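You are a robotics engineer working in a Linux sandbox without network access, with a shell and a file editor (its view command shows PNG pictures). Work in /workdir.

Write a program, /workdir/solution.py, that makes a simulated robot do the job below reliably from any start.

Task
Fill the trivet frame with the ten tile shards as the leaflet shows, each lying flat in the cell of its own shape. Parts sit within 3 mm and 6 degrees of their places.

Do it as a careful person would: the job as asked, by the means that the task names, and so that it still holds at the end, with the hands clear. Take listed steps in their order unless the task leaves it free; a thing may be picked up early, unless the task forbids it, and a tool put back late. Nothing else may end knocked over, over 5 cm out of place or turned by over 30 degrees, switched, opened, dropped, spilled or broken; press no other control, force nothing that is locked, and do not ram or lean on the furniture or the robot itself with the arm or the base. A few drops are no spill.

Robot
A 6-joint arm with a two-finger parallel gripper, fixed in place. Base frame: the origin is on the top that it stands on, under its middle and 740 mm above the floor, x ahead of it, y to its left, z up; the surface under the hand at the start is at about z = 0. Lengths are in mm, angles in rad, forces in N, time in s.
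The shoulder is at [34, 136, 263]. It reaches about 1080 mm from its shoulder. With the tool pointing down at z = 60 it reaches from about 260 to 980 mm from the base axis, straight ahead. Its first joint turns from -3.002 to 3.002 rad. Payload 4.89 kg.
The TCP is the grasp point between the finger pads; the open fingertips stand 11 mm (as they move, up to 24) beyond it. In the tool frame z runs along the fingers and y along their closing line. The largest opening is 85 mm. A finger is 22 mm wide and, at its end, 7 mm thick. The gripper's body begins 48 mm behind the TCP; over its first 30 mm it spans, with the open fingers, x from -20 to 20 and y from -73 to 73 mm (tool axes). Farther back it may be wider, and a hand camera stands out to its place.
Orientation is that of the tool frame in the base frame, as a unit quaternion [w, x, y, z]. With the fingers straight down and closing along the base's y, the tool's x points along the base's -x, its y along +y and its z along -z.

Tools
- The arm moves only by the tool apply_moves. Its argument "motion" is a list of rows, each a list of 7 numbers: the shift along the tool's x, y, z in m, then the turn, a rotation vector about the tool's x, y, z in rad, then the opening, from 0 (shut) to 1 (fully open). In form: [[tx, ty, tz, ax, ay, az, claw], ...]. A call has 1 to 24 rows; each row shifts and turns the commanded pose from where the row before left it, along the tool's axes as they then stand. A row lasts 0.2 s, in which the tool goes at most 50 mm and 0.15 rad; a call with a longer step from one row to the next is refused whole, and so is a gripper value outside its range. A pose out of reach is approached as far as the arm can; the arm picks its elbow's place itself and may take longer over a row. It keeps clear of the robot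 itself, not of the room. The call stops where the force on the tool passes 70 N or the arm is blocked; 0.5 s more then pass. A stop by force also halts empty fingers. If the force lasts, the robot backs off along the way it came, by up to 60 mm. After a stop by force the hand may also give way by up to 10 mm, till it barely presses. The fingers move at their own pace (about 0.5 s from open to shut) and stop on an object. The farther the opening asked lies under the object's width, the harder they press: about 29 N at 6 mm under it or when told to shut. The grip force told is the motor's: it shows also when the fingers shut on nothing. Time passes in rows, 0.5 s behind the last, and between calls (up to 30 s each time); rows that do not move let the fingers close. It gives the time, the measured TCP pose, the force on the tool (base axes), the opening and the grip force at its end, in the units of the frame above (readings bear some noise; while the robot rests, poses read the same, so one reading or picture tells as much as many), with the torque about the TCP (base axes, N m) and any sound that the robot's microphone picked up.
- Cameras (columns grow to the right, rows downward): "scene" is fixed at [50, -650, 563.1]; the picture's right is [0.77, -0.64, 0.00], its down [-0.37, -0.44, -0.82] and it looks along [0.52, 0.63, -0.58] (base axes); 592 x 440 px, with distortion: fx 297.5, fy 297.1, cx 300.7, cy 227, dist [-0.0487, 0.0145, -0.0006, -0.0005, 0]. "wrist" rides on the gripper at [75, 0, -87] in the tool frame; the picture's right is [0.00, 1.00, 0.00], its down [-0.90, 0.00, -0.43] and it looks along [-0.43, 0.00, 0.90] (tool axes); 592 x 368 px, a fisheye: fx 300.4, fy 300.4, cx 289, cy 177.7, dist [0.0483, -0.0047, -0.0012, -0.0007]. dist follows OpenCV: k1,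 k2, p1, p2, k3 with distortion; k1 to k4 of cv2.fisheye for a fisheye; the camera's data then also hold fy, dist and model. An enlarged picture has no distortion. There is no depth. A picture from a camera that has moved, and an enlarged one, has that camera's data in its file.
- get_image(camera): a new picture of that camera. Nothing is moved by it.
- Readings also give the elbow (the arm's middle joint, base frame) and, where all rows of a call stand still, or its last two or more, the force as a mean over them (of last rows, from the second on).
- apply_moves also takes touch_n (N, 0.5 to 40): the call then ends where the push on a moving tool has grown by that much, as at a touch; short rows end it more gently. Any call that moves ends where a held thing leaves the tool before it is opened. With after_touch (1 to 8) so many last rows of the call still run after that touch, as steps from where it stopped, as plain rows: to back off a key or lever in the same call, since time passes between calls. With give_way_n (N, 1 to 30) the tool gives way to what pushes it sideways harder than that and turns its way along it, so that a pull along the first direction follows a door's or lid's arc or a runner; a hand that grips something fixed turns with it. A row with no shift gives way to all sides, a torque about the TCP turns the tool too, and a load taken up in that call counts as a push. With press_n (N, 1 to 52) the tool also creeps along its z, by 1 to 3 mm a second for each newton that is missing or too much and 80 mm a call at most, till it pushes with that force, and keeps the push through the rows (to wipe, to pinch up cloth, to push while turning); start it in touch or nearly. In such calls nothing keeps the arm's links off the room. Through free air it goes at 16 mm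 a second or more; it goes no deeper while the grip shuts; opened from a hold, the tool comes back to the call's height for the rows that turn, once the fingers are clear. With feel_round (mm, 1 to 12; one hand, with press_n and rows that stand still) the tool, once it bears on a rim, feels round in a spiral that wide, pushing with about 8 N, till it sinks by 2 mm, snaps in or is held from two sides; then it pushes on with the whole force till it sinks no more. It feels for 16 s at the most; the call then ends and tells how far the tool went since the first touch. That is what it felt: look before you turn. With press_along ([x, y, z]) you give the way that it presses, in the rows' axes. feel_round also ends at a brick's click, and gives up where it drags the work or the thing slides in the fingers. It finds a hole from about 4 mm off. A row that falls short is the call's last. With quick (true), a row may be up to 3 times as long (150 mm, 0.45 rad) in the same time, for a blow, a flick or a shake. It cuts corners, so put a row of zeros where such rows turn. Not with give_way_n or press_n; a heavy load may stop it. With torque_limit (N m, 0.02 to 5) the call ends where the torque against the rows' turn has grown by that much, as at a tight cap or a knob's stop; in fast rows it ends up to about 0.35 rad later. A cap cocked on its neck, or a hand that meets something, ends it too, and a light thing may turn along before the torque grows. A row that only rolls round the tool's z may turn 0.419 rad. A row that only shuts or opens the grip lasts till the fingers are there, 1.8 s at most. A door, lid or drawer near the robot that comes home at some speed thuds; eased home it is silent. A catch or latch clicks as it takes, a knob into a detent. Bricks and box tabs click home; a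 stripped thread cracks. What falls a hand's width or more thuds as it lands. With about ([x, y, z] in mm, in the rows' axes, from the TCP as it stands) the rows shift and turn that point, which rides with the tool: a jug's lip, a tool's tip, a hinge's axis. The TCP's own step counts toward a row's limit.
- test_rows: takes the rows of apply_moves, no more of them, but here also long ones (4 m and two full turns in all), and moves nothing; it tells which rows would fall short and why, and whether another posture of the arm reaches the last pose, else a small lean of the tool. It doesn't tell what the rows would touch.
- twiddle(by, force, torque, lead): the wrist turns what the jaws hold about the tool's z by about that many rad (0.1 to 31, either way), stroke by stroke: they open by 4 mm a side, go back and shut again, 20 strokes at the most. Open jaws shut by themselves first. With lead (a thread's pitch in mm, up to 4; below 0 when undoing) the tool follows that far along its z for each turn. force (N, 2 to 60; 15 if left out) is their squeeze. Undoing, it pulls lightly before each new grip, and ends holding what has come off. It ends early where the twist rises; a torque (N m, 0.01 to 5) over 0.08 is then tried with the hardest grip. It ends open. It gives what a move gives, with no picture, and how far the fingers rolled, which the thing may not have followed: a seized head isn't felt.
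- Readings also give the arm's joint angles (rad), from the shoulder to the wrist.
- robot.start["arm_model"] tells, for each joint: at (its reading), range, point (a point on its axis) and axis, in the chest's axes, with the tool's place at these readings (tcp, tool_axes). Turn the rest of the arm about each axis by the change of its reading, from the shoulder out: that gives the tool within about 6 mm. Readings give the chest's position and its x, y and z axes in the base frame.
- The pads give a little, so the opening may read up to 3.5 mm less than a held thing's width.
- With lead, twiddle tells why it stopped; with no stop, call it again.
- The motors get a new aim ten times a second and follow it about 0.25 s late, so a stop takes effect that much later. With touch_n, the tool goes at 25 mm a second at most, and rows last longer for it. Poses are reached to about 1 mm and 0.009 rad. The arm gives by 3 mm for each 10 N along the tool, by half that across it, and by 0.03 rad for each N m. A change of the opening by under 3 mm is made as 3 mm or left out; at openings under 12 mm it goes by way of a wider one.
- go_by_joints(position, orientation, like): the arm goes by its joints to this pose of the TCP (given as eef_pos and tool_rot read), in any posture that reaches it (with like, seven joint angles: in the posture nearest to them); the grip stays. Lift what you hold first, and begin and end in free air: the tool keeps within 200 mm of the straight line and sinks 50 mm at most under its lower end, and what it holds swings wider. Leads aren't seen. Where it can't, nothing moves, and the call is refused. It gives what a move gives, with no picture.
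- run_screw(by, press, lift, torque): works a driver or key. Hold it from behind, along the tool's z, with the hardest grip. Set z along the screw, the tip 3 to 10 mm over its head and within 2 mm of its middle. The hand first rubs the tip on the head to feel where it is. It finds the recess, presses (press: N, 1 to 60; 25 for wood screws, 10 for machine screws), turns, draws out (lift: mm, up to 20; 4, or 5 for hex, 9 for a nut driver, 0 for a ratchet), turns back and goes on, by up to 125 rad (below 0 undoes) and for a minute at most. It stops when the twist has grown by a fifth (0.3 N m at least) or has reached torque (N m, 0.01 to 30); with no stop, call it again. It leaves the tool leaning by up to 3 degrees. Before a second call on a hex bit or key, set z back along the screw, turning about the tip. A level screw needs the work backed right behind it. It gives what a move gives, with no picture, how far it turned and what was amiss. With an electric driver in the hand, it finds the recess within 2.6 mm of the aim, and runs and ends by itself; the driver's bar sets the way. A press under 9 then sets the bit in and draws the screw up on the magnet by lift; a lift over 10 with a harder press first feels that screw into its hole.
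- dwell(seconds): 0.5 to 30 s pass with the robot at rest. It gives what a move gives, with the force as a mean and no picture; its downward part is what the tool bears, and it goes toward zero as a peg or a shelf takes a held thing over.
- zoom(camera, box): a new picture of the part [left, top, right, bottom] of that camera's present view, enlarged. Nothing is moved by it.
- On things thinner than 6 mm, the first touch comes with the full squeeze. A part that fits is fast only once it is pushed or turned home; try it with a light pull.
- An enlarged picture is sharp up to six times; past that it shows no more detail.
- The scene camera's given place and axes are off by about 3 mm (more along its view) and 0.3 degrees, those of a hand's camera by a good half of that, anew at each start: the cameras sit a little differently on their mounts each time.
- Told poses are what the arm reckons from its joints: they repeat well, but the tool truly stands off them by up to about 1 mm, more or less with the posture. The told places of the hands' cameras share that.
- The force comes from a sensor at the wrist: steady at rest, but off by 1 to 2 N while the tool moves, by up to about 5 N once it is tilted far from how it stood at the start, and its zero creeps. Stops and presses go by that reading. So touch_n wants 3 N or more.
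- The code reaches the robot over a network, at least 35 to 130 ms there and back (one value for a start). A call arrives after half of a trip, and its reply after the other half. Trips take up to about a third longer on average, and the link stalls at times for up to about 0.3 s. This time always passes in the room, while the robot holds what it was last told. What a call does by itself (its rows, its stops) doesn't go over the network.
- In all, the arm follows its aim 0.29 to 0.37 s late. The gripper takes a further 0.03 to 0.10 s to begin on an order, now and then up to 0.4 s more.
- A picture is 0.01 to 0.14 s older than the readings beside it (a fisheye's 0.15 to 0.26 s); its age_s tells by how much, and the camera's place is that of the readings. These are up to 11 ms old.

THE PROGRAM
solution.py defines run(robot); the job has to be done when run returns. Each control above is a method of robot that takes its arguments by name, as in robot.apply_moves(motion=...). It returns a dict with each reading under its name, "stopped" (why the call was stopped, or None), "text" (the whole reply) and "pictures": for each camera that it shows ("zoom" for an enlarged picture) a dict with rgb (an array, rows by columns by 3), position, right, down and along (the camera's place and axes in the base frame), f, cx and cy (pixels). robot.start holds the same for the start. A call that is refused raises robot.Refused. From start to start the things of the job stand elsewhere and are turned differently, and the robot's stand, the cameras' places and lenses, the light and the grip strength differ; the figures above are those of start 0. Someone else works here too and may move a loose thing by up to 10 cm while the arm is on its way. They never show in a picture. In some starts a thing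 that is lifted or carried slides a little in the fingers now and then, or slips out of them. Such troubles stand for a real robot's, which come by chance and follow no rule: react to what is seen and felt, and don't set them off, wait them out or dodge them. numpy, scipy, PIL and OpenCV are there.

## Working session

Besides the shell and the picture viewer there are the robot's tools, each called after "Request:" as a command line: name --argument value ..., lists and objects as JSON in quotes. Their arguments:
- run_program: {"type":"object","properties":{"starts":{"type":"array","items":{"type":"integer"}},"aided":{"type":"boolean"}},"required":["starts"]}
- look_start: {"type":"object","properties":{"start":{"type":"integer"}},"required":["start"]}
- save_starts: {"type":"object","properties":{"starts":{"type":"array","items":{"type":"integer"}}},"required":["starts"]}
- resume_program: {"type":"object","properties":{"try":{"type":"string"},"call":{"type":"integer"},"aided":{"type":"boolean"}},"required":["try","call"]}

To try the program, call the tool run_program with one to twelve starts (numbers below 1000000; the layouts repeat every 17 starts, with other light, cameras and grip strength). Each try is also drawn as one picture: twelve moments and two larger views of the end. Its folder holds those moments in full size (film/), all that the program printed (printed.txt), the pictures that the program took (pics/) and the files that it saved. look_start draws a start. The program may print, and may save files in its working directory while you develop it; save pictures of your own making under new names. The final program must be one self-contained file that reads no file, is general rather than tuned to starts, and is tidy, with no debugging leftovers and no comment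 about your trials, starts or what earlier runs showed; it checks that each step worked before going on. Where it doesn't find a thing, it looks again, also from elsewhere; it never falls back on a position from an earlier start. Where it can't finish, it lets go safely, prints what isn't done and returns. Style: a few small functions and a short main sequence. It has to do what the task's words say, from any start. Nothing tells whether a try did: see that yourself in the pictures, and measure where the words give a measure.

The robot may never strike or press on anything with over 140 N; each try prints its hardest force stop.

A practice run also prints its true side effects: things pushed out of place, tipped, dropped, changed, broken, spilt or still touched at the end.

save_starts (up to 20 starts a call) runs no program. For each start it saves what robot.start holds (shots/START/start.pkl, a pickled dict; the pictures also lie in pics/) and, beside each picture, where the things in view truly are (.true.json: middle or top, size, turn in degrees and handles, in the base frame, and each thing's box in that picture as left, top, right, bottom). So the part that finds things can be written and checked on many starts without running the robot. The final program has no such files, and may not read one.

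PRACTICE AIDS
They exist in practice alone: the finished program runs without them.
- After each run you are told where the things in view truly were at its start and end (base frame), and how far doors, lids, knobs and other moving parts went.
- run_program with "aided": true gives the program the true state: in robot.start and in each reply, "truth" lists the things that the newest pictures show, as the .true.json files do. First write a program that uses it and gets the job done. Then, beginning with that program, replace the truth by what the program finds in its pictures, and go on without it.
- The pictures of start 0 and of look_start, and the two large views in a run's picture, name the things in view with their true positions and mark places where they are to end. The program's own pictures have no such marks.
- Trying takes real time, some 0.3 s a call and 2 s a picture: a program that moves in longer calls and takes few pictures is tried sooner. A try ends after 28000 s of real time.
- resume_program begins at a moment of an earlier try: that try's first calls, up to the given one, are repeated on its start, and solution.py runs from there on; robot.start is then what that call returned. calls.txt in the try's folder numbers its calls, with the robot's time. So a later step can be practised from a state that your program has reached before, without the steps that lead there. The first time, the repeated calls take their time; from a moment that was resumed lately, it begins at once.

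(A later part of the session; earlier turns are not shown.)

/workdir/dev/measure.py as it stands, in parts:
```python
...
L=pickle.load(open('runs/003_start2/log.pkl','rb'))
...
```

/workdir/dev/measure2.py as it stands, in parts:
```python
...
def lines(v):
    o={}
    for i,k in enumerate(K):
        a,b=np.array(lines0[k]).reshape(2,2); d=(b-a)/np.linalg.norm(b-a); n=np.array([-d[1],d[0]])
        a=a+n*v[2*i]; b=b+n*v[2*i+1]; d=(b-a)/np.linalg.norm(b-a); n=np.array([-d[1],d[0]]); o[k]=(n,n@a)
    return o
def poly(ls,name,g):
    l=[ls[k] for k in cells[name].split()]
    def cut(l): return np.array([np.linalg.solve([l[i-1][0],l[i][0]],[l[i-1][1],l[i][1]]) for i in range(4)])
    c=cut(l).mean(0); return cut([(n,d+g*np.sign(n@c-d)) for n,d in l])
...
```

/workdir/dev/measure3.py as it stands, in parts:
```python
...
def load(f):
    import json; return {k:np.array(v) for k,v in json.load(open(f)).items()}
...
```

```bash
cd /workdir
cat > dev/colours.py <<'EOF'
import pickle,glob,json,cv2,numpy as np,os
np.set_printoptions(precision=2,suppress=True,linewidth=150)
def proj(p,P):
    c=(np.atleast_2d(P)-p['position'])@np.array([p['right'],p['down'],p['along']]).T
    if p.get('model')=='fisheye':
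        r=np.hypot(c[:,0],c[:,1]); th=np.arctan2(r,c[:,2]); d=th*(1+.0483*th**2-.0047*th**4); return c[:,:2]/r[:,None]*d[:,None]*p['f']+[p['cx'],p['cy']]
    return c[:,:2]/c[:,2:]*p['f']+[p['cx'],p['cy']]
def things(s):
    T={}
    for f in glob.glob(f'shots/{s%17}/pics/*.true.json'):
        for t in json.load(open(f))['things']: T[t['name'].split()[0]]=t
    return T
def samples():
    for f in glob.glob('runs/006_*/log.pkl'):
        s=int(f.split('start')[1].split('/')[0])
        for l in pickle.load(open(f,'rb'))[1:]: yield s,l['pic']
    for s in map(int,os.listdir('shots')): yield s,pickle.load(open(f'shots/{s}/start.pkl','rb'))['pictures']['wrist']
    for l in pickle.load(open('runs/003_start2/log.pkl','rb'))[2:]: yield 2,l['pic']
if __name__=='__main__':
    D={}
    for s,p in samples():
        H,W=p['rgb'].shape[:2]
        for n,t in things(s).items():
            if n in('leaflet','trivet'): continue
            c=np.array([*t['centre'][:2],17.]); d=(c-p['position'])@np.array([p['right'],p['down'],p['along']]).T
            if d[2]<0 or d[1]/d[2]>0.07 or abs(d[0]/d[2])>1: continue
            g=np.array([[x,y,0] for x in(-6,0,6) for y in (-6,0,6)]); u=np.round(proj(p,c+g)).astype(int)
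            a=np.linspace(0,6.28,40); v=np.round(proj(p,np.c_[c[0]+62*np.cos(a),c[1]+62*np.sin(a),a*0])).astype(int)
            v=v[(v>=0).all(1)&(v<[W,H]).all(1)]
            if (u<0).any() or (u>=[W,H]).any() or len(v)<10: continue
            col=np.median(p['rgb'][u[:,1],u[:,0]],0); tab=p['rgb'][v[:,1],v[:,0]]; tab=np.percentile(tab,65,axis=0)
            D.setdefault(n,[]).append((*col,*tab))
    pickle.dump(D,open('dev/col.pkl','wb'))
    im=np.full((700,1400,3),255,np.uint8)
    for n,v in D.items():
        v=np.array(v); f=np.log(v[:,:3]+12)-np.log(v[:,3:]+12)
        g=np.c_[f.mean(1),f[:,0]-f[:,1],(f[:,0]+f[:,1])/2-f[:,2]]
        print(n,len(v),np.median(g,0),g.std(0),g.min(0),g.max(0))
        for gi,vi in zip(g,v):
            col=tuple(int(c) for c in np.median(v[:,:3],0)[::-1]*.85)
            cv2.circle(im,(int(300+gi[1]*280),int(350-gi[2]*280)),3,col,-1); cv2.circle(im,(int(1050+gi[2]*280),int(200-gi[0]*300)),3,col,-1)
    cv2.circle(im,(300,350),8,(0,0,0),1); cv2.circle(im,(1050,200),8,(0,0,0),1)
    # leaflet sheet, rectified from survey pictures
    from scipy.spatial.transform import Rotation as Rot
    o=[]
    for s,k,c,yaw in ((16,2,(717,-179),-135),(28,2,(334,-630),-180),(28,1,(334,-630),-180)):
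        p=pickle.load(open(f'runs/006_start{s}/log.pkl','rb'))[k]['pic']
        X,V=np.meshgrid(np.arange(-233,233,1.),np.arange(330,-20,-1.))
        P=np.stack([X,-88+V*.47,V*.883],-1).reshape(-1,3)@Rot.from_rotvec([0,0,np.radians(yaw)]).as_matrix().T+[*c,0]
        u=proj(p,P).reshape(*X.shape,2).astype(np.float32); o.append(cv2.remap(p['rgb'],u[...,0],u[...,1],1)[:,:,::-1])
    o=np.hstack(o); cv2.imwrite('view/a.png',np.vstack([im[40:,:o.shape[1]],o]))
EOF
python3 dev/colours.py
```

```text
red 40 [-0.61  0.58  0.28] [0.16 0.12 0.17] [-0.9   0.33  0.04] [-0.28  0.8   0.64]
white 24 [ 0.33 -0.1  -0.21] [0.06 0.02 0.03] [ 0.15 -0.14 -0.24] [ 0.46 -0.06 -0.14]
green 26 [-0.46 -0.44 -0.19] [0.15 0.08 0.06] [-0.72 -0.6  -0.31] [-0.24 -0.29 -0.08]
grey 37 [-0.01 -0.09 -0.21] [0.06 0.02 0.03] [-0.12 -0.14 -0.31] [ 0.09 -0.04 -0.15]
yellow 38 [-0.1   0.06  0.57] [0.07 0.04 0.15] [-0.18 -0.08  0.2 ] [0.06 0.13 0.79]
black 27 [-0.92 -0.07 -0.26] [0.23 0.07 0.11] [-1.23 -0.16 -0.37] [-0.52  0.11  0.07]
orange 27 [-0.27  0.39  0.44] [0.12 0.1  0.17] [-0.42  0.16  0.15] [-0.02  0.51  0.67]
purple 35 [-0.36  0.16 -0.48] [0.1  0.06 0.06] [-0.55  0.08 -0.59] [-0.11  0.29 -0.34]
blue 40 [-0.35 -0.4  -0.71] [0.12 0.08 0.1 ] [-0.59 -0.5  -0.85] [-0.15 -0.12 -0.38]
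pink 36 [ 0.05  0.13 -0.03] [0.06 0.05 0.03] [-0.02  0.04 -0.13] [0.21 0.24 0.02]
```

View /workdir/view/a.png

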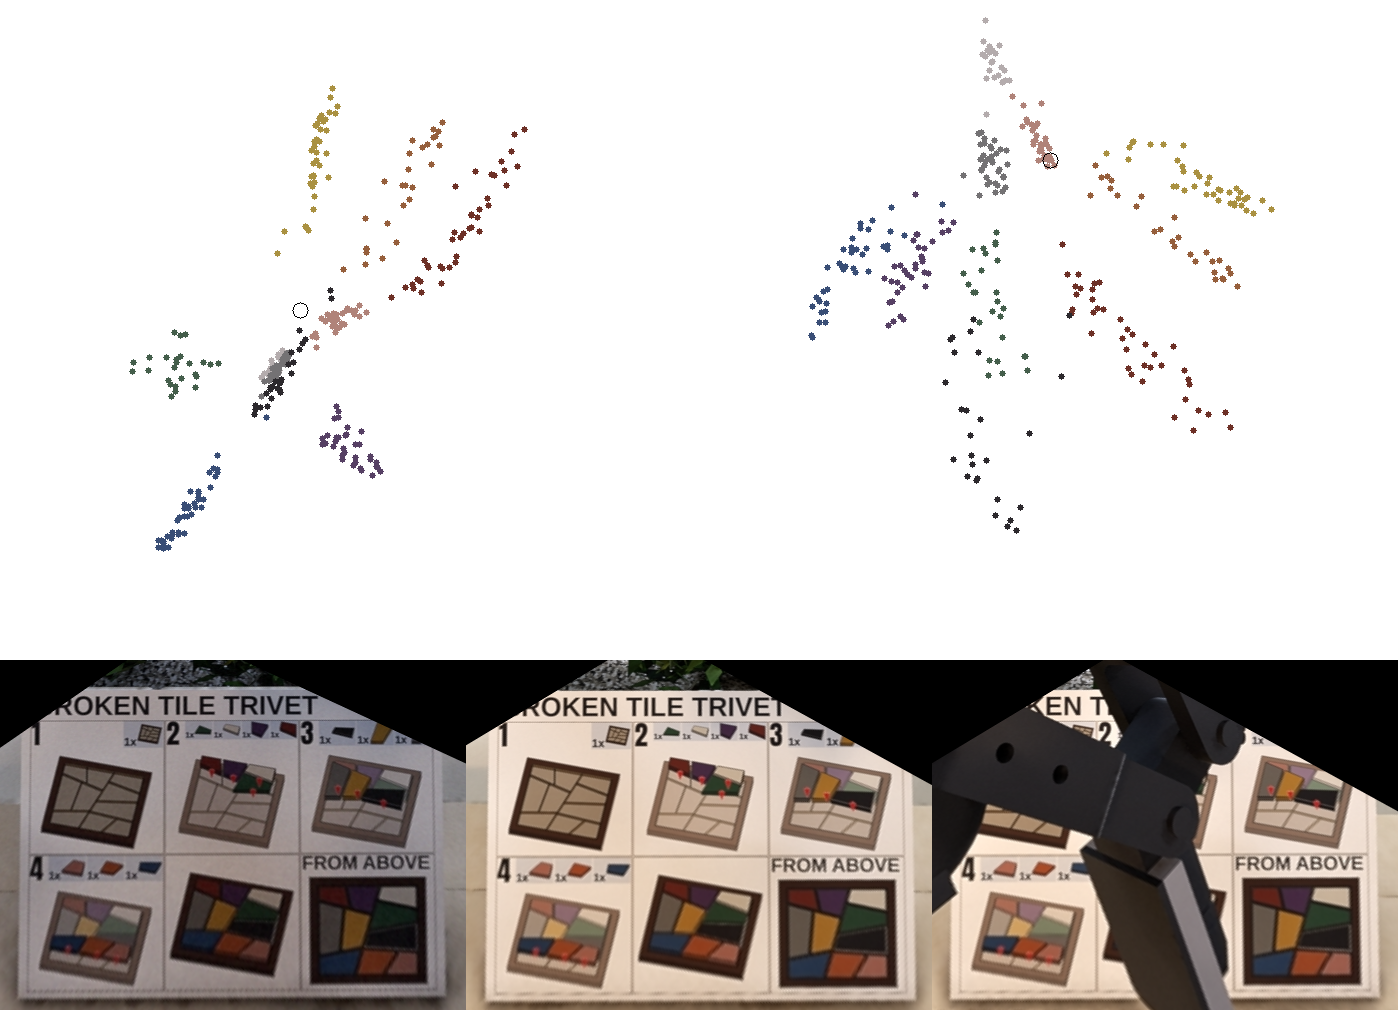

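```bash
cd /workdir; mkdir -p src
python3 - <<'EOF'
import numpy as np
src=open('/workdir/dev/measure2.py').read(); exec(src[src.index('lines0='):src.index('T={t')])
ls=lines(np.zeros(26))
for n in 'green white purple red black yellow grey pink orange blue'.split(): print(f'    "{n}":',str([tuple(map(float,v)) for v in np.round(poly(ls,n,2.2),2)])+',')
EOF
cat > src/a_parts.py <<'EOF'
"""Fill the trivet frame with its ten tile shards, in the order of the leaflet.

The hand camera finds the frame, the leaflet (an obstacle) and the shards, and is calibrated on
the frame. A shard is pinched by its top few millimetres, so that the fingers stay above its
neighbours, measured in the fingers, lowered into its cell by touch and checked from above.
Lengths are in mm, angles in rad, and poses are 4 x 4 matrices in the base frame.
"""
import itertools

import cv2
import numpy as np
from numpy.linalg import inv, norm
from scipy.optimize import least_squares
from scipy.spatial.transform import Rotation

# ---------------------------------------------------------------- the parts

# Outline of each shard at its place, in the frame's axes and in the leaflet's order.
OUTLINES = {
@@OUTLINES@@
}
THICK = 17.0              # of a shard
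GAP = 2.2                 # from a shard's edge to the ridge of the brass rib beside it
FLOOR, RIM = 16.0, 22.0   # heights of the cells' floor and of the rim and ribs
FRAME_HALF = np.array([95.35, 85.35])
FRAME_EDGE = 21.3         # height at which the rim's rounded edge is seen
SHEET_FOOT, SHEET_TOP = np.array([-96.0, 0.0]), np.array([52.0, 265.0])   # leaflet, (y, z)
SHEET_HALF, STAND_BACK = 210.0, 97.0

# The leaflet's print: (middle across, middle up, width, height, darkness).
PRINT = [(-136, 187, 96, 76, 0.7), (0, 187, 96, 76, 0.25), (133, 187, 96, 76, 0.4),
         (-137, 54, 96, 76, 0.4), (0, 68, 104, 82, 1.0), (134, 64, 114, 104, 1.0)]

# Colours against the table's as (lightness, red - green, yellow - blue), from dull to glossy.
TONES = {
    "green": [(-0.75, -0.55, -0.15), (-0.22, -0.30, -0.20)],
    "white": [(0.48, -0.10, -0.22), (0.20, -0.08, -0.17)],
    "purple": [(-0.60, 0.27, -0.57), (-0.11, 0.09, -0.37)],
    "red": [(-0.90, 0.78, 0.60), (-0.35, 0.38, 0.05)],
    "black": [(-1.45, -0.10, -0.30), (-0.55, -0.07, -0.22)],
    "yellow": [(-0.22, 0.10, 0.77), (0.03, -0.02, 0.25)],
    "grey": [(-0.22, -0.09, -0.22), (0.08, -0.09, -0.21)],
    "pink": [(-0.05, 0.22, 0.00), (0.18, 0.07, -0.09)],
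    "orange": [(-0.45, 0.50, 0.66), (-0.05, 0.20, 0.15)],
    "blue": [(-0.62, -0.50, -0.85), (-0.15, -0.26, -0.48)],
    "frame": [(-0.75, 0.34, 0.10), (-0.30, 0.15, -0.02)],
    "table": [(-0.60, 0.03, 0.05), (0.10, 0.00, 0.00)],
}
TONE_AXES = np.array([[1 / 3, 1 / 3, 1 / 3], [1, -1, 0], [0.5, 0.5, -1]], np.float32)
TONE_SPREAD = np.array([0.11, 0.05, 0.065], np.float32)

UP = np.array([0.0, 0.0, 1.0])


def pose(xyz=(0, 0, 0), turn=(0, 0, 0)):
    """Pose, or stack of poses, from a place and a rotation vector."""
    xyz, turn = np.broadcast_arrays(np.array(xyz, float), np.array(turn, float))
    T = np.zeros(xyz.shape[:-1] + (4, 4))
    T[..., :3, :3] = Rotation.from_rotvec(turn.copy()).as_matrix()
    T[..., :3, 3], T[..., 3, 3] = xyz, 1
    return T


def place(T, points):
    """Points carried by a pose, or by each of a stack of poses."""
    return np.asarray(points, float) @ T[..., :3, :3].swapaxes(-1, -2) + T[..., None, :3, 3]


def nudged(T, step):
    """T shifted by step[:3] and turned about its own origin by step[3:], in base axes."""
    step = np.asarray(step, float)
    moved = pose(turn=step[..., 3:]) @ T
    moved[..., :3, 3] = T[..., :3, 3] + step[..., :3]
    return moved


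def raised(T, height):
    return nudged(T, [0, 0, height, 0, 0, 0])


def turn_of(T):
    return Rotation.from_matrix(T[..., :3, :3]).as_rotvec()


def tilt_of(T):
    return np.arccos(np.clip(T[2, 2], -1, 1))


def unit(v):
    return v / (norm(v, axis=-1, keepdims=True) + 1e-12)


def grid(*axes):
    return np.stack(np.meshgrid(*axes, indexing="ij"), -1).reshape(-1, len(axes)).astype(float)


def centroid(outline):
    m = cv2.moments(np.float32(outline))
    return np.array([m["m10"], m["m01"]]) / m["m00"]


class Prism:
    """A four-sided slab about its middle, with sample points on its edges and inside it."""

    def __init__(self, name, outline, height):
        self.name, self.height = name, height
        self.outline = np.array(outline) - centroid(outline)
        self.radius = norm(self.outline, axis=1).max()
        top, foot = (np.c_[self.outline, [z] * 4] for z in (height / 2, -height / 2))
        self.corners = np.r_[top, foot]
        sides = unit(np.cross(np.roll(top, -1, 0) - top, UP))
        self.normals = np.r_[sides, [UP, -UP]]
        self.offsets = np.r_[(sides * top).sum(1), height / 2, height / 2]
        self.edges = [(ring[i], ring[(i + 1) % 4], face, i)
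                      for ring, face in ((top, 4), (foot, 5)) for i in range(4)]
        self.edges += [(top[i], foot[i], i, (i - 1) % 4) for i in range(4)]
        self.inner = np.r_[top * 0.8, (top + np.roll(top, 1, 0)) * 0.38, top * 0.4]
        self.lines = []

    def samples(self, spacing, lines=False):
        """Points along the edges, their directions, and the two faces that meet at each."""
        found = []
        for a, b, *faces in self.edges + (self.lines if lines else []):
            count = max(2, int(norm(b - a) / spacing))
            found += [(a + (b - a) * t, unit(b - a), faces)
                      for t in np.linspace(0.04, 0.96, 2 * count + 1)[1::2]]
        return [np.array(column) for column in zip(*found)]

    def distance(self, T, points):
        """How far points lie outside the slab at pose T; never more than they truly do."""
        return (place(inv(T), points) @ self.normals.T - self.offsets).max(-1)


def frame_prism():
    """The frame as a slab whose colour shows on the rim and whose ribs show as lines."""
    signs = np.array([(-1, -1), (1, -1), (1, 1), (-1, 1)])
    frame = Prism("frame", signs * FRAME_HALF, FRAME_EDGE)
    rim = np.c_[signs * (FRAME_HALF - 6.5), [FRAME_EDGE / 2] * 4]
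    frame.inner = np.concatenate([rim + (np.roll(rim, 1, 0) - rim) * t for t in np.arange(0, 1, 0.2)])
    for name, shard in SHARDS.items():
        middle = np.r_[centroid(OUTLINES[name]), -THICK / 2 + FRAME_EDGE / 2 - 1]
        for a, b, _, side in shard.edges[:4]:
            shift = middle + GAP * shard.normals[side]
            frame.lines.append((a + shift, b + shift, 4, 4))
    return frame


SHARDS = {name: Prism(name, outline, THICK) for name, outline in OUTLINES.items()}
FRAME = frame_prism()
SEATS = {name: pose([*centroid(outline), FLOOR + THICK / 2 - FRAME_EDGE / 2])
         for name, outline in OUTLINES.items()}


def sheet_points(across_up):
    """Points of the leaflet's sheet in the leaflet's axes."""
    across, up = np.array(across_up, float).T
    return np.c_[across, SHEET_FOOT + up[:, None] * unit(SHEET_TOP - SHEET_FOOT)]


def fingertip(opening):
    """How far the fingertips stand beyond the TCP at this opening."""
    return np.interp(opening, [0, 20, 30, 38, 47, 60, 73, 85], [24, 24.1, 23.7, 23, 21.9, 19.3, 15.7, 11.1])


def hand_hulls(opening):
    """Convex point sets, in the tool's axes, that cover the gripper as its camera sees it."""
    y, z = opening / 2, fingertip(opening)
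    finger = np.r_[grid([-12, 12], [y - 1, y + 8], [z + 0.5]), grid([-12, 12], [y - 1, y + 17], [z - 39])]
    links = np.r_[grid([-20, 20], [y + 7, y + 28], [z - 36]), grid([-20, 20], [4, 76], [-60]),
                  grid([-20, 20], [y + 50], [z - 60])]
    palm = np.r_[grid([-30, 31], [-38, 38], [-49]), grid([-30, 40], [-45, 45], [-85])]
    return [finger, finger * [1, -1, 1], links, links * [1, -1, 1], palm]

EOF
python3 - <<'EOF'
import numpy as np
src=open('/workdir/dev/measure2.py').read(); exec(src[src.index('lines0='):src.index('T={t')])
ls=lines(np.zeros(26)); o=[]
for n in 'green white purple red black yellow grey pink orange blue'.split(): o.append(f'    "{n}": '+str([tuple(map(float,v)) for v in np.round(poly(ls,n,2.2),1)])+',')
s=open('/workdir/src/a_parts.py').read().replace('@@OUTLINES@@','\n'.join(o)); open('/workdir/src/a_parts.py','w').write(s)
EOF
cat > src/b_vision.py <<'EOF'

# ---------------------------------------------------------------- seeing

def blurred(image, sigma):
    return cv2.GaussianBlur(image, (0, 0), sigma)


def tone_of(rgb):
    return np.log(rgb.astype(np.float32) + 12) @ TONE_AXES.T


def camera_pose(picture):
    T = np.eye(4)
    T[:3] = np.array([picture[key] for key in ("right", "down", "along", "position")]).T
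    return pose(T[:3, 3], turn_of(T))


class View:
    """An undistorted picture of the hand camera, with a mask of what is not hidden in it."""

    def __init__(self, picture, tool, opening, mount_error, table_tone, aim):
        self.rgb = picture["rgb"].astype(np.float32)
        self.f, self.centre = picture["f"], np.array([picture["cx"], picture["cy"]])
        self.tool, self.told = tool, camera_pose(picture)
        self.camera = self.told @ mount_error
        self.scale = self.f / place(inv(self.camera), [aim])[0, 2]     # pixels per mm at the aim
        self.free = np.zeros(self.rgb.shape[:2], np.uint8)
        self.free[3:-3, 3:-3] = 1
        for hull in hand_hulls(opening):
            self.hide(place(tool, hull))
        self.table_tone = self.commonest_tone() if table_tone is None else table_tone
        self.cache = {}

    def project(self, points, camera=None):
        camera = self.camera if camera is None else camera
        local = (points - camera[:3, 3]) @ camera[:3, :3]
        return local[..., :2] / np.maximum(local[..., 2:], 1.0) * self.f + self.centre

    def hide(self, points):
        hull = cv2.convexHull(np.int32(np.clip(self.project(points), -20000, 20000)))
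        cv2.fillConvexPoly(self.free, hull, 0)
        cv2.polylines(self.free, [hull], True, 0, 5)

    def read(self, image, pixels):
        """Values of an image of this view at the pixels nearest to these."""
        rows, columns = image.shape[:2]
        return image[np.clip(pixels[..., 1] + 0.5, 0, rows - 1).astype(int),
                     np.clip(pixels[..., 0] + 0.5, 0, columns - 1).astype(int)]

    def commonest_tone(self):
        """The table's colour: that of most of what is smooth and not dark."""
        tone = tone_of(blurred(self.rgb, 1.5))
        light = tone[..., 0]
        smooth = (blurred(abs(light - blurred(light, 4)), 4) < 0.02) & (self.free > 0)
        return np.median(tone[smooth & (light > np.percentile(light[smooth], 75) - 0.4)], axis=0)

    def likeness(self, name):
        """For each pixel, from 0 to 1, how much its colour is that of the named part."""
        if "likeness" not in self.cache:
            tone = tone_of(cv2.pyrDown(self.rgb)) - self.table_tone
            weight = np.exp(-0.5 * ((tone / [0.25, 0.08, 0.1]) ** 2).sum(-1)) * self.free[::2, ::2]
            sums = cv2.resize(np.dstack([tone * weight[..., None], weight]), None, fx=0.125, fy=0.125,
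                              interpolation=cv2.INTER_AREA)
            sums = cv2.resize(blurred(sums, 3.5 * self.scale), weight.shape[::-1])
            tone = np.float32(tone - sums[..., :3] / (sums[..., 3:] + 0.03)) / TONE_SPREAD
            odds = {}
            for key, ends in TONES.items():
                a, b = np.float32(ends) / TONE_SPREAD
                along = np.clip((tone - a) @ (b - a) / ((b - a) @ (b - a)), 0, 1)
                odds[key] = (1 + ((tone - a - along[..., None] * (b - a)) ** 2).sum(-1) / 6) ** -4
            total = sum(odds.values()) + 0.02
            self.cache["likeness"] = {key: value / total for key, value in odds.items()}
        if name not in self.cache:
            self.cache[name] = cv2.pyrUp(self.cache["likeness"][name], dstsize=self.free.shape[::-1])
        return self.cache[name]

    def edge_tensor(self, blur):
        """Products of the colour gradients at this blur (mm), scaled to about 1 on a clear edge."""
        if blur not in self.cache:
            sigma = max(1.0, blur * self.scale)
            level = blurred(np.log(self.rgb + 12), sigma) * sigma * 2.5
            dy, dx = np.gradient(level, axis=(0, 1))
            tensor = np.dstack([(dx * dx).sum(-1), (dx * dy).sum(-1), (dy * dy).sum(-1)])
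            reach = np.ones((int(3 * sigma) | 1,) * 2, np.uint8)
            peak = cv2.dilate(np.sqrt(tensor[..., 0] + tensor[..., 2]), reach)
            self.cache[blur] = tensor / (peak[..., None] + 0.08) ** 2
        return self.cache[blur]


def facing(view, prism, T):
    """Cosine between each face's normal and the line from it to the camera."""
    eye = place(inv(T), [view.camera[:3, 3]])[..., 0, :]
    return (eye @ prism.normals.T - prism.offsets) / norm(eye, axis=-1, keepdims=True)


def match(view, prism, poses, blur):
    """How well the prism, at each of these poses, explains the edges and colours in the view."""
    points, directions, faces = prism.samples(prism.radius / 4, lines=True)
    shown = facing(view, prism, poses)[:, faces] > 0
    outline = shown[..., 0] != shown[..., 1]
    weight = np.where(outline & shown[..., 0] & (faces[:, 0] > 3), 1.0, 0.5 * shown.any(-1))
    pixels = view.project(place(poses, points))
    along = unit(view.project(place(poses, points + directions)) - pixels)
    c, s = along[..., 0], along[..., 1]
    xx, xy, yy = np.moveaxis(view.read(view.edge_tensor(blur), pixels), -1, 0)
    across = abs(xx * s * s - 2 * xy * s * c + yy * c * c)
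    edge = np.maximum(np.sqrt(across) - np.sqrt(abs(xx + yy - across)), 0)
    edge = np.where(view.read(view.free, pixels), edge, 0.3)

    def colour(at):
        return np.where(view.read(view.free, at), view.read(view.likeness(prism.name), at), 0.3)

    normal = np.stack([-s, c], -1)
    outward = np.sign(((pixels - view.project(poses[:, None, :3, 3])) * normal).sum(-1, keepdims=True))
    spill = (colour(pixels + normal * outward * 3 * view.scale) * outline).sum(1) / outline.sum(1).clip(1)
    fill = colour(view.project(place(poses, prism.inner))).mean(1)
    return (edge * weight).sum(1) / weight.sum(1) + 0.4 * (fill - spill)


def climb(score, T, spread, rounds=6, count=300):
    """Cross-entropy search for the best-scoring pose within about spread of T."""
    random = np.random.default_rng(0)
    mean, shape, best = np.zeros(6), np.diag(np.square(spread)), np.zeros(6)
    for _ in range(rounds):
        steps = np.r_[[best], random.multivariate_normal(mean, shape, count)]
        steps = np.clip(steps, -3 * np.array(spread), 3 * np.array(spread))
        elite = steps[np.argsort(-score(nudged(T, steps)))[:count // 12]]
        best, mean, shape = elite[0], elite.mean(0), 0.8 * np.cov(elite.T) + 0.2 * shape
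    return nudged(T, best)


def edge_points(view, prism, T, reach):
    """Seek the prism's edges within reach (mm) of where pose T puts them.

    Returns the sample points, the pixels found for them, the edges' normals in the picture,
    the points' weights (0 where no edge shows) and the numbers of their edges.
    """
    points, directions, faces = prism.samples(prism.radius / 16)
    cosines = facing(view, prism, T)
    main = 4 + np.argmax(cosines[4:])
    side = cosines[faces[:, 1]]
    weight = np.select([(faces[:, 0] == main) & (side < 0), faces[:, 0] == main,
                        (faces[:, 0] > 3) & (side > 0.18)], [1.0, 0.5, 0.3])
    if prism is FRAME:
        weight = weight * (weight == 1)
    pixels = view.project(place(T, points))
    along = unit(view.project(place(T, points + directions)) - pixels)
    normal = along[:, ::-1] * [-1, 1]
    width = max(reach * view.scale, 2.0)
    offsets = np.linspace(-1, 1, 41) * width
    keep = weight > 0
    for end in (-width, 0, width):
        keep &= view.read(view.free, pixels + end * normal) > 0
    points, pixels, along, normal, weight = (x[keep] for x in (points, pixels, along, normal, weight))
    if not keep.any():
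        return points, pixels, normal, weight, weight
    smooth = view.cache.setdefault("smooth", blurred(view.rgb, 1.0))

    def profile(shift):
        at = pixels[:, None] + (offsets + shift)[:, None] * normal[:, None]
        return np.mean([cv2.remap(smooth, np.float32(at + k * along[:, None]), None, cv2.INTER_LINEAR)
                        for k in (-3, -1, 1, 3)], axis=0)

    before, after = profile(-0.75), profile(0.75)
    step = norm(after - before, axis=-1)
    peak = (step >= np.roll(step, 1, 1)) & (step >= np.roll(step, -1, 1)) & (abs(offsets) < width)
    pick = np.argmax(step * peak * np.exp(-(offsets / width) ** 2), axis=1)
    rows = np.arange(len(pick))
    contrast = (step * peak)[rows, pick] / (before[rows, pick].mean(-1) + 12)
    weight = weight * np.clip(contrast / 0.03 - 0.4, 0, 1)
    return points, pixels + offsets[pick, None] * normal, normal, weight, faces[keep] @ [6, 1]


def misfit(view, edges, T, camera=None):
    """Distances (mm) between the edge points found and the edges at pose T."""
    points, pixels, normal, *_ = edges
    return ((view.project(place(T, points), camera) - pixels) * normal).sum(-1) / view.scale


def refine(view, prism, T, spread, prior=None):
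    """Fit the prism's edges, starting at T and staying within about spread of the prior pose.

    Returns the pose and the share of the main face's outline that was found where it should be.
    """
    prior = T if prior is None else prior
    step = np.r_[T[:3, 3] - prior[:3, 3], turn_of(T @ inv(prior))]
    for reach in (2.5, 1.5, 0.9, 0.9):
        edges = edge_points(view, prism, nudged(prior, step), reach)
        if np.count_nonzero(edges[3]) < 12:
            return T, 0.0
        for _ in range(4):
            miss = misfit(view, edges, nudged(prior, step + np.r_[[np.zeros(6)], np.eye(6) * 1e-4]))
            slopes = (miss[1:] - miss[0]).T / 1e-4
            weight = edges[3] / (1 + (miss[0] / (0.3 * reach)) ** 2) ** 2 / 0.35 ** 2
            stiffness = 1 / np.square(spread)
            step = step - np.linalg.solve(slopes.T * weight @ slopes + np.diag(stiffness),
                                          slopes.T @ (weight * miss[0]) + stiffness * step)
    T = nudged(prior, step)
    good = (edges[3] > 0) & (abs(misfit(view, edges, T)) < max(0.4, 0.9 / view.scale))
    main = edges[4] // 6 == 4 + np.argmax(facing(view, prism, T)[4:])
    shares = [good[edges[4] == e].mean() for e in set(edges[4][main]) if (edges[4] == e).sum() > 3]
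    return T, float(np.mean(shares)) if len(shares) > 1 else 0.0


def spots(views, prism, around, reach, height):
    """Places within reach of a point where the prism's colour shows in its size, best first."""
    cell, size = 4.0, prism.radius
    axis = np.arange(-reach - 1.5 * size, reach + 1.5 * size, cell)
    points = grid(axis + around[0], axis + around[1], [height])
    total, count = 0.0, 0.0
    for view in views:
        pixels = view.project(points)
        free = view.read(view.free, pixels)
        total, count = total + view.read(view.likeness(prism.name), pixels) * free, count + free
    colour = np.float32(total / np.maximum(count, 1)).reshape(len(axis), -1)
    half = np.arange(-int(1.5 * size / cell), int(1.5 * size / cell) + 1)
    r = np.hypot(half, half[:, None]) * cell / size
    body = (r > 0.57) & (r < 0.88) if prism is FRAME else r < 0.5
    beside = (r < 0.45) | (r > 1.05) & (r < 1.3) if prism is FRAME else (r > 1.1) & (r < 1.5)
    score = cv2.filter2D(colour, -1, body / body.sum() - beside / beside.sum())
    peaks = ((score == cv2.dilate(score, np.ones((15, 15)))) & (score > 0.08)).ravel()
    peaks &= norm(points[:, :2] - around[:2], axis=1) < reach
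    return points[peaks][np.argsort(-score.ravel()[peaks])]


def best_turn(view, prism, rest, reach):
    """The best match among all turns about the vertical, and shifts within reach, of a pose."""
    shifts = np.linspace(-reach, reach, 7)
    poses = nudged(rest, grid(shifts, shifts, [0], [0], [0], np.radians(np.arange(0, 360, 6))))
    scores = match(view, prism, poses, reach / 5)
    best = poses[np.argmax(scores)]
    spread = [reach / 4, reach / 4, 0.01, 1e-4, 1e-4, 0.05]
    return climb(lambda P: match(view, prism, P, 0.8), best, spread, 4, 150)


def find_leaflet(views, around):
    """Pose of the leaflet near a point, from the light and dark of its print; None if unseen."""
    sheet = grid([-203, -165, -136, -105, -68, -30, 0, 30, 68, 105, 134, 165, 203],
                 [8, 40, 85, 134, 165, 205, 240])
    dark = sum(d * (abs(sheet - [u, v]) < [w / 2, h / 2]).all(1) for u, v, w, h, d in PRINT)
    points = sheet_points(sheet)
    lights = [blurred(tone_of(view.rgb)[..., 0], 9 * view.scale) for view in views]

    def score(poses):
        at, total = place(poses, points), 0.0
        for view, light in zip(views, lights):
            pixels = view.project(at)
            free = view.read(view.free, pixels)
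            count = free.sum(1, keepdims=True) + 1e-6
            a, b = ((x - (x * free).sum(1, keepdims=True) / count) * free
                    for x in (-view.read(light, pixels), dark))
            total = total + (a * b).sum(1) / np.sqrt(((a * a).sum(1) + 0.5) * ((b * b).sum(1) + 1.5))
        return total / len(views)

    steps = grid(np.arange(-350, 351, 20), np.arange(180, 700, 20), [0])
    poses = np.concatenate([pose([*around[:2], 0], UP * yaw) @ pose(steps)
                            for yaw in np.radians(np.arange(0, 360, 8))])
    scores = np.concatenate([score(part) for part in np.array_split(poses, 20)])
    found = np.array([climb(score, poses[i], [10, 10, 1e-3, 1e-6, 1e-6, 0.07], 5, 120)
                      for i in np.argsort(-scores)[:5]])
    scores = score(found)
    return found[np.argmax(scores)], scores.max()

EOF
cat > dev/t1.py <<'EOF'
import sys,time,glob,pickle,json
exec(open('src/a_parts.py').read()+open('src/b_vision.py').read())
sys.path.insert(0,'dev'); from sheet import sheet
np.set_printoptions(precision=2,suppress=True,linewidth=170)
def things(s):
    T={}
    for f in glob.glob(f'shots/{s%17}/pics/*.true.json')+glob.glob(f'shots/{s%17+17}/pics/*.true.json'):
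        for t in json.load(open(f))['things']: T[t['name'].split()[0]]=t
    return T
def mk(l,tone=None,aim=None,me=np.eye(4)):
    T=np.eye(4); T[:3,:3]=l['R']; T[:3,3]=l['p']; p=l['pic']
    if aim is None: aim=p['position']-p['along']*p['position'][2]/p['along'][2]
    return View(p,T,l['opening'],me,tone,aim)
def draw(v,items=()):
    im=v.rgb[:,:,::-1].astype(np.uint8).copy(); cv2.drawContours(im,cv2.findContours(v.free,1,1)[0],-1,(255,0,255),1)
    for pr,T in items:
        for a,b,*_ in pr.edges[:4]+pr.lines:
            u=np.int32(v.project(place(T,[a,b]))*16); cv2.line(im,tuple(u[0]),tuple(u[1]),(0,255,0),1,cv2.LINE_AA,4)
    return im
def yaw(T): return np.degrees(np.arctan2(T[1,0],T[0,0]))
if __name__=='__main__':
  ims=[draw(mk(l)) for l in pickle.load(open('runs/004_start2/log.pkl','rb')) if l['tag']=='fingers'][:5:2]
  for f in sorted(glob.glob('runs/006_*/log.pkl')):
    s=int(f.split('start')[1].split('/')[0]); L=pickle.load(open(f,'rb'))[1:]; T=things(s); t0=time.time()
    v0=mk(L[0]); V=[v0]+[mk(l,v0.table_tone) for l in L[1:]]
    sp=spots(V[:1],FRAME,v0.camera[:3,3],600,RIM)
    c=[best_turn(v0,FRAME,pose([*p[:2],FRAME_EDGE/2]),12) for p in sp[:3]]; sc=match(v0,FRAME,np.array(c),0.8); F=c[np.argmax(sc)]
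    F,sup=refine(v0,FRAME,F,[5,5,1,.003,.003,.05])
    lf,ls=find_leaflet(V,F[:3,3])
    tl=T.get('leaflet',dict(centre=[0,0],yaw=0))
    print(s,'frame',F[:2,3]-T['trivet']['centre'][:2],round((yaw(F)-T['trivet']['yaw']+180)%360-180,1),sc,round(sup,2),'leaf',lf[:2,3]-tl['centre'][:2],round((yaw(lf)-tl['yaw']+180)%360-180,1),round(ls,2),end=' ')
    for v in V:
        v.hide(place(lf,np.r_[sheet_points([(-215,-5),(215,-5),(215,305),(-215,305)]),grid([-210,210],[97],[0])])); v.hide(place(F,FRAME.corners*1.03)); v.hide(grid([-122,148],[-215,130],[63,100]))
    rk=[]
    for n,pr in SHARDS.items():
        sp=spots(V,pr,F[:3,3],700,12); e=norm(sp[:,:2]-T[n]['centre'][:2],axis=1); k=np.argmax(e<20) if (e<20).any() else -1
        if k!=0: rk.append((n,int(k)))
    print(rk,round(time.time()-t0,1))
  ims.append(draw(V[0],[(FRAME,F)])); sheet(ims,'view/a.png',4,440)
EOF
python3 dev/t1.py
```

```text
    "green": [(15.47, 45.28), (2.23, 1.11), (79.4, 14.26), (79.4, 31.82)],
    "white": [(22.7, 69.4), (16.74, 49.51), (79.4, 36.31), (79.4, 69.4)],
    "purple": [(-33.12, 69.4), (-25.84, 35.54), (5.53, 27.45), (18.1, 69.4)],
    "red": [(-79.4, 69.4), (-79.4, 49.36), (-30.6, 36.77), (-37.62, 69.4)],
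    "black": [(0.82, -3.59), (-5.9, -26.0), (79.4, -32.04), (79.4, 9.79)],
    "yellow": [(-36.83, 33.83), (-42.96, -31.14), (-10.02, -24.44), (4.27, 23.23)],
    "grey": [(-79.4, 44.81), (-79.4, -38.55), (-47.46, -32.06), (-41.15, 34.95)],
    "pink": [(50.59, -34.41), (27.92, -69.4), (79.4, -69.4), (79.4, -36.45)],
    "orange": [(-7.19, -30.32), (-18.9, -69.4), (22.67, -69.4), (45.58, -34.06)],
    "blue": [(-79.4, -43.04), (-79.4, -69.4), (-23.5, -69.4), (-11.46, -29.23)],
1 frame [-1.6  -0.03] 0.1 [0.61] 0.54 leaf [-0.31  0.04] -1.7 0.78 [('black', -1)] 2.1
10 frame [-3.55 -9.  ] 0.5 [0.62] 0.61 leaf [ 464.05 -679.67] 178.0 0.6 [('black', -1)] 1.8
12 frame [1.96 2.8 ] 0.5 [0.62] 0.71 leaf [  21.91 -595.63] 90.4 0.67 [] 1.6
14 frame [-2.3   0.93] -0.7 [0.67] 0.6 leaf [-48.5  494.47] -91.7 0.65 [] 1.9
16 frame [-0.2   1.22] -0.1 [0.62] 0.83 leaf [5.16 0.37] -0.8 0.68 [] 1.5
2 frame [-2.74  0.03] -0.1 [0.64] 0.74 leaf [-1.22 -4.36] -1.2 0.66 [] 1.5
21 frame [-4.52 -0.34] -0.3 [0.65 0.23] 0.59 leaf [-436.94  510.67] -92.0 0.65 [] 1.7
25 frame [-2.69 -2.  ] 0.3 [0.6] 0.59 leaf [-0.91  5.46] -1.2 0.7 [] 1.4
28 frame [0.98 1.41] -0.4 [0.67] 0.46 leaf [10.   -0.23] -2.5 0.68 [('black', 1)] 1.6
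30 frame [-0.96 -0.71] -0.3 [0.57] 0.85 leaf [-544.97  440.25] -124.9 0.62 [] 1.6
6 frame [-2.75 -2.14] 0.2 [0.62] 0.64 leaf [-490.69  533.1 ] -109.1 0.63 [] 1.5
9 frame [1.73 0.74] -0.3 [0.62] 0.99 leaf [ 39.24 -91.72] 91.6 0.64 [] 1.6
```

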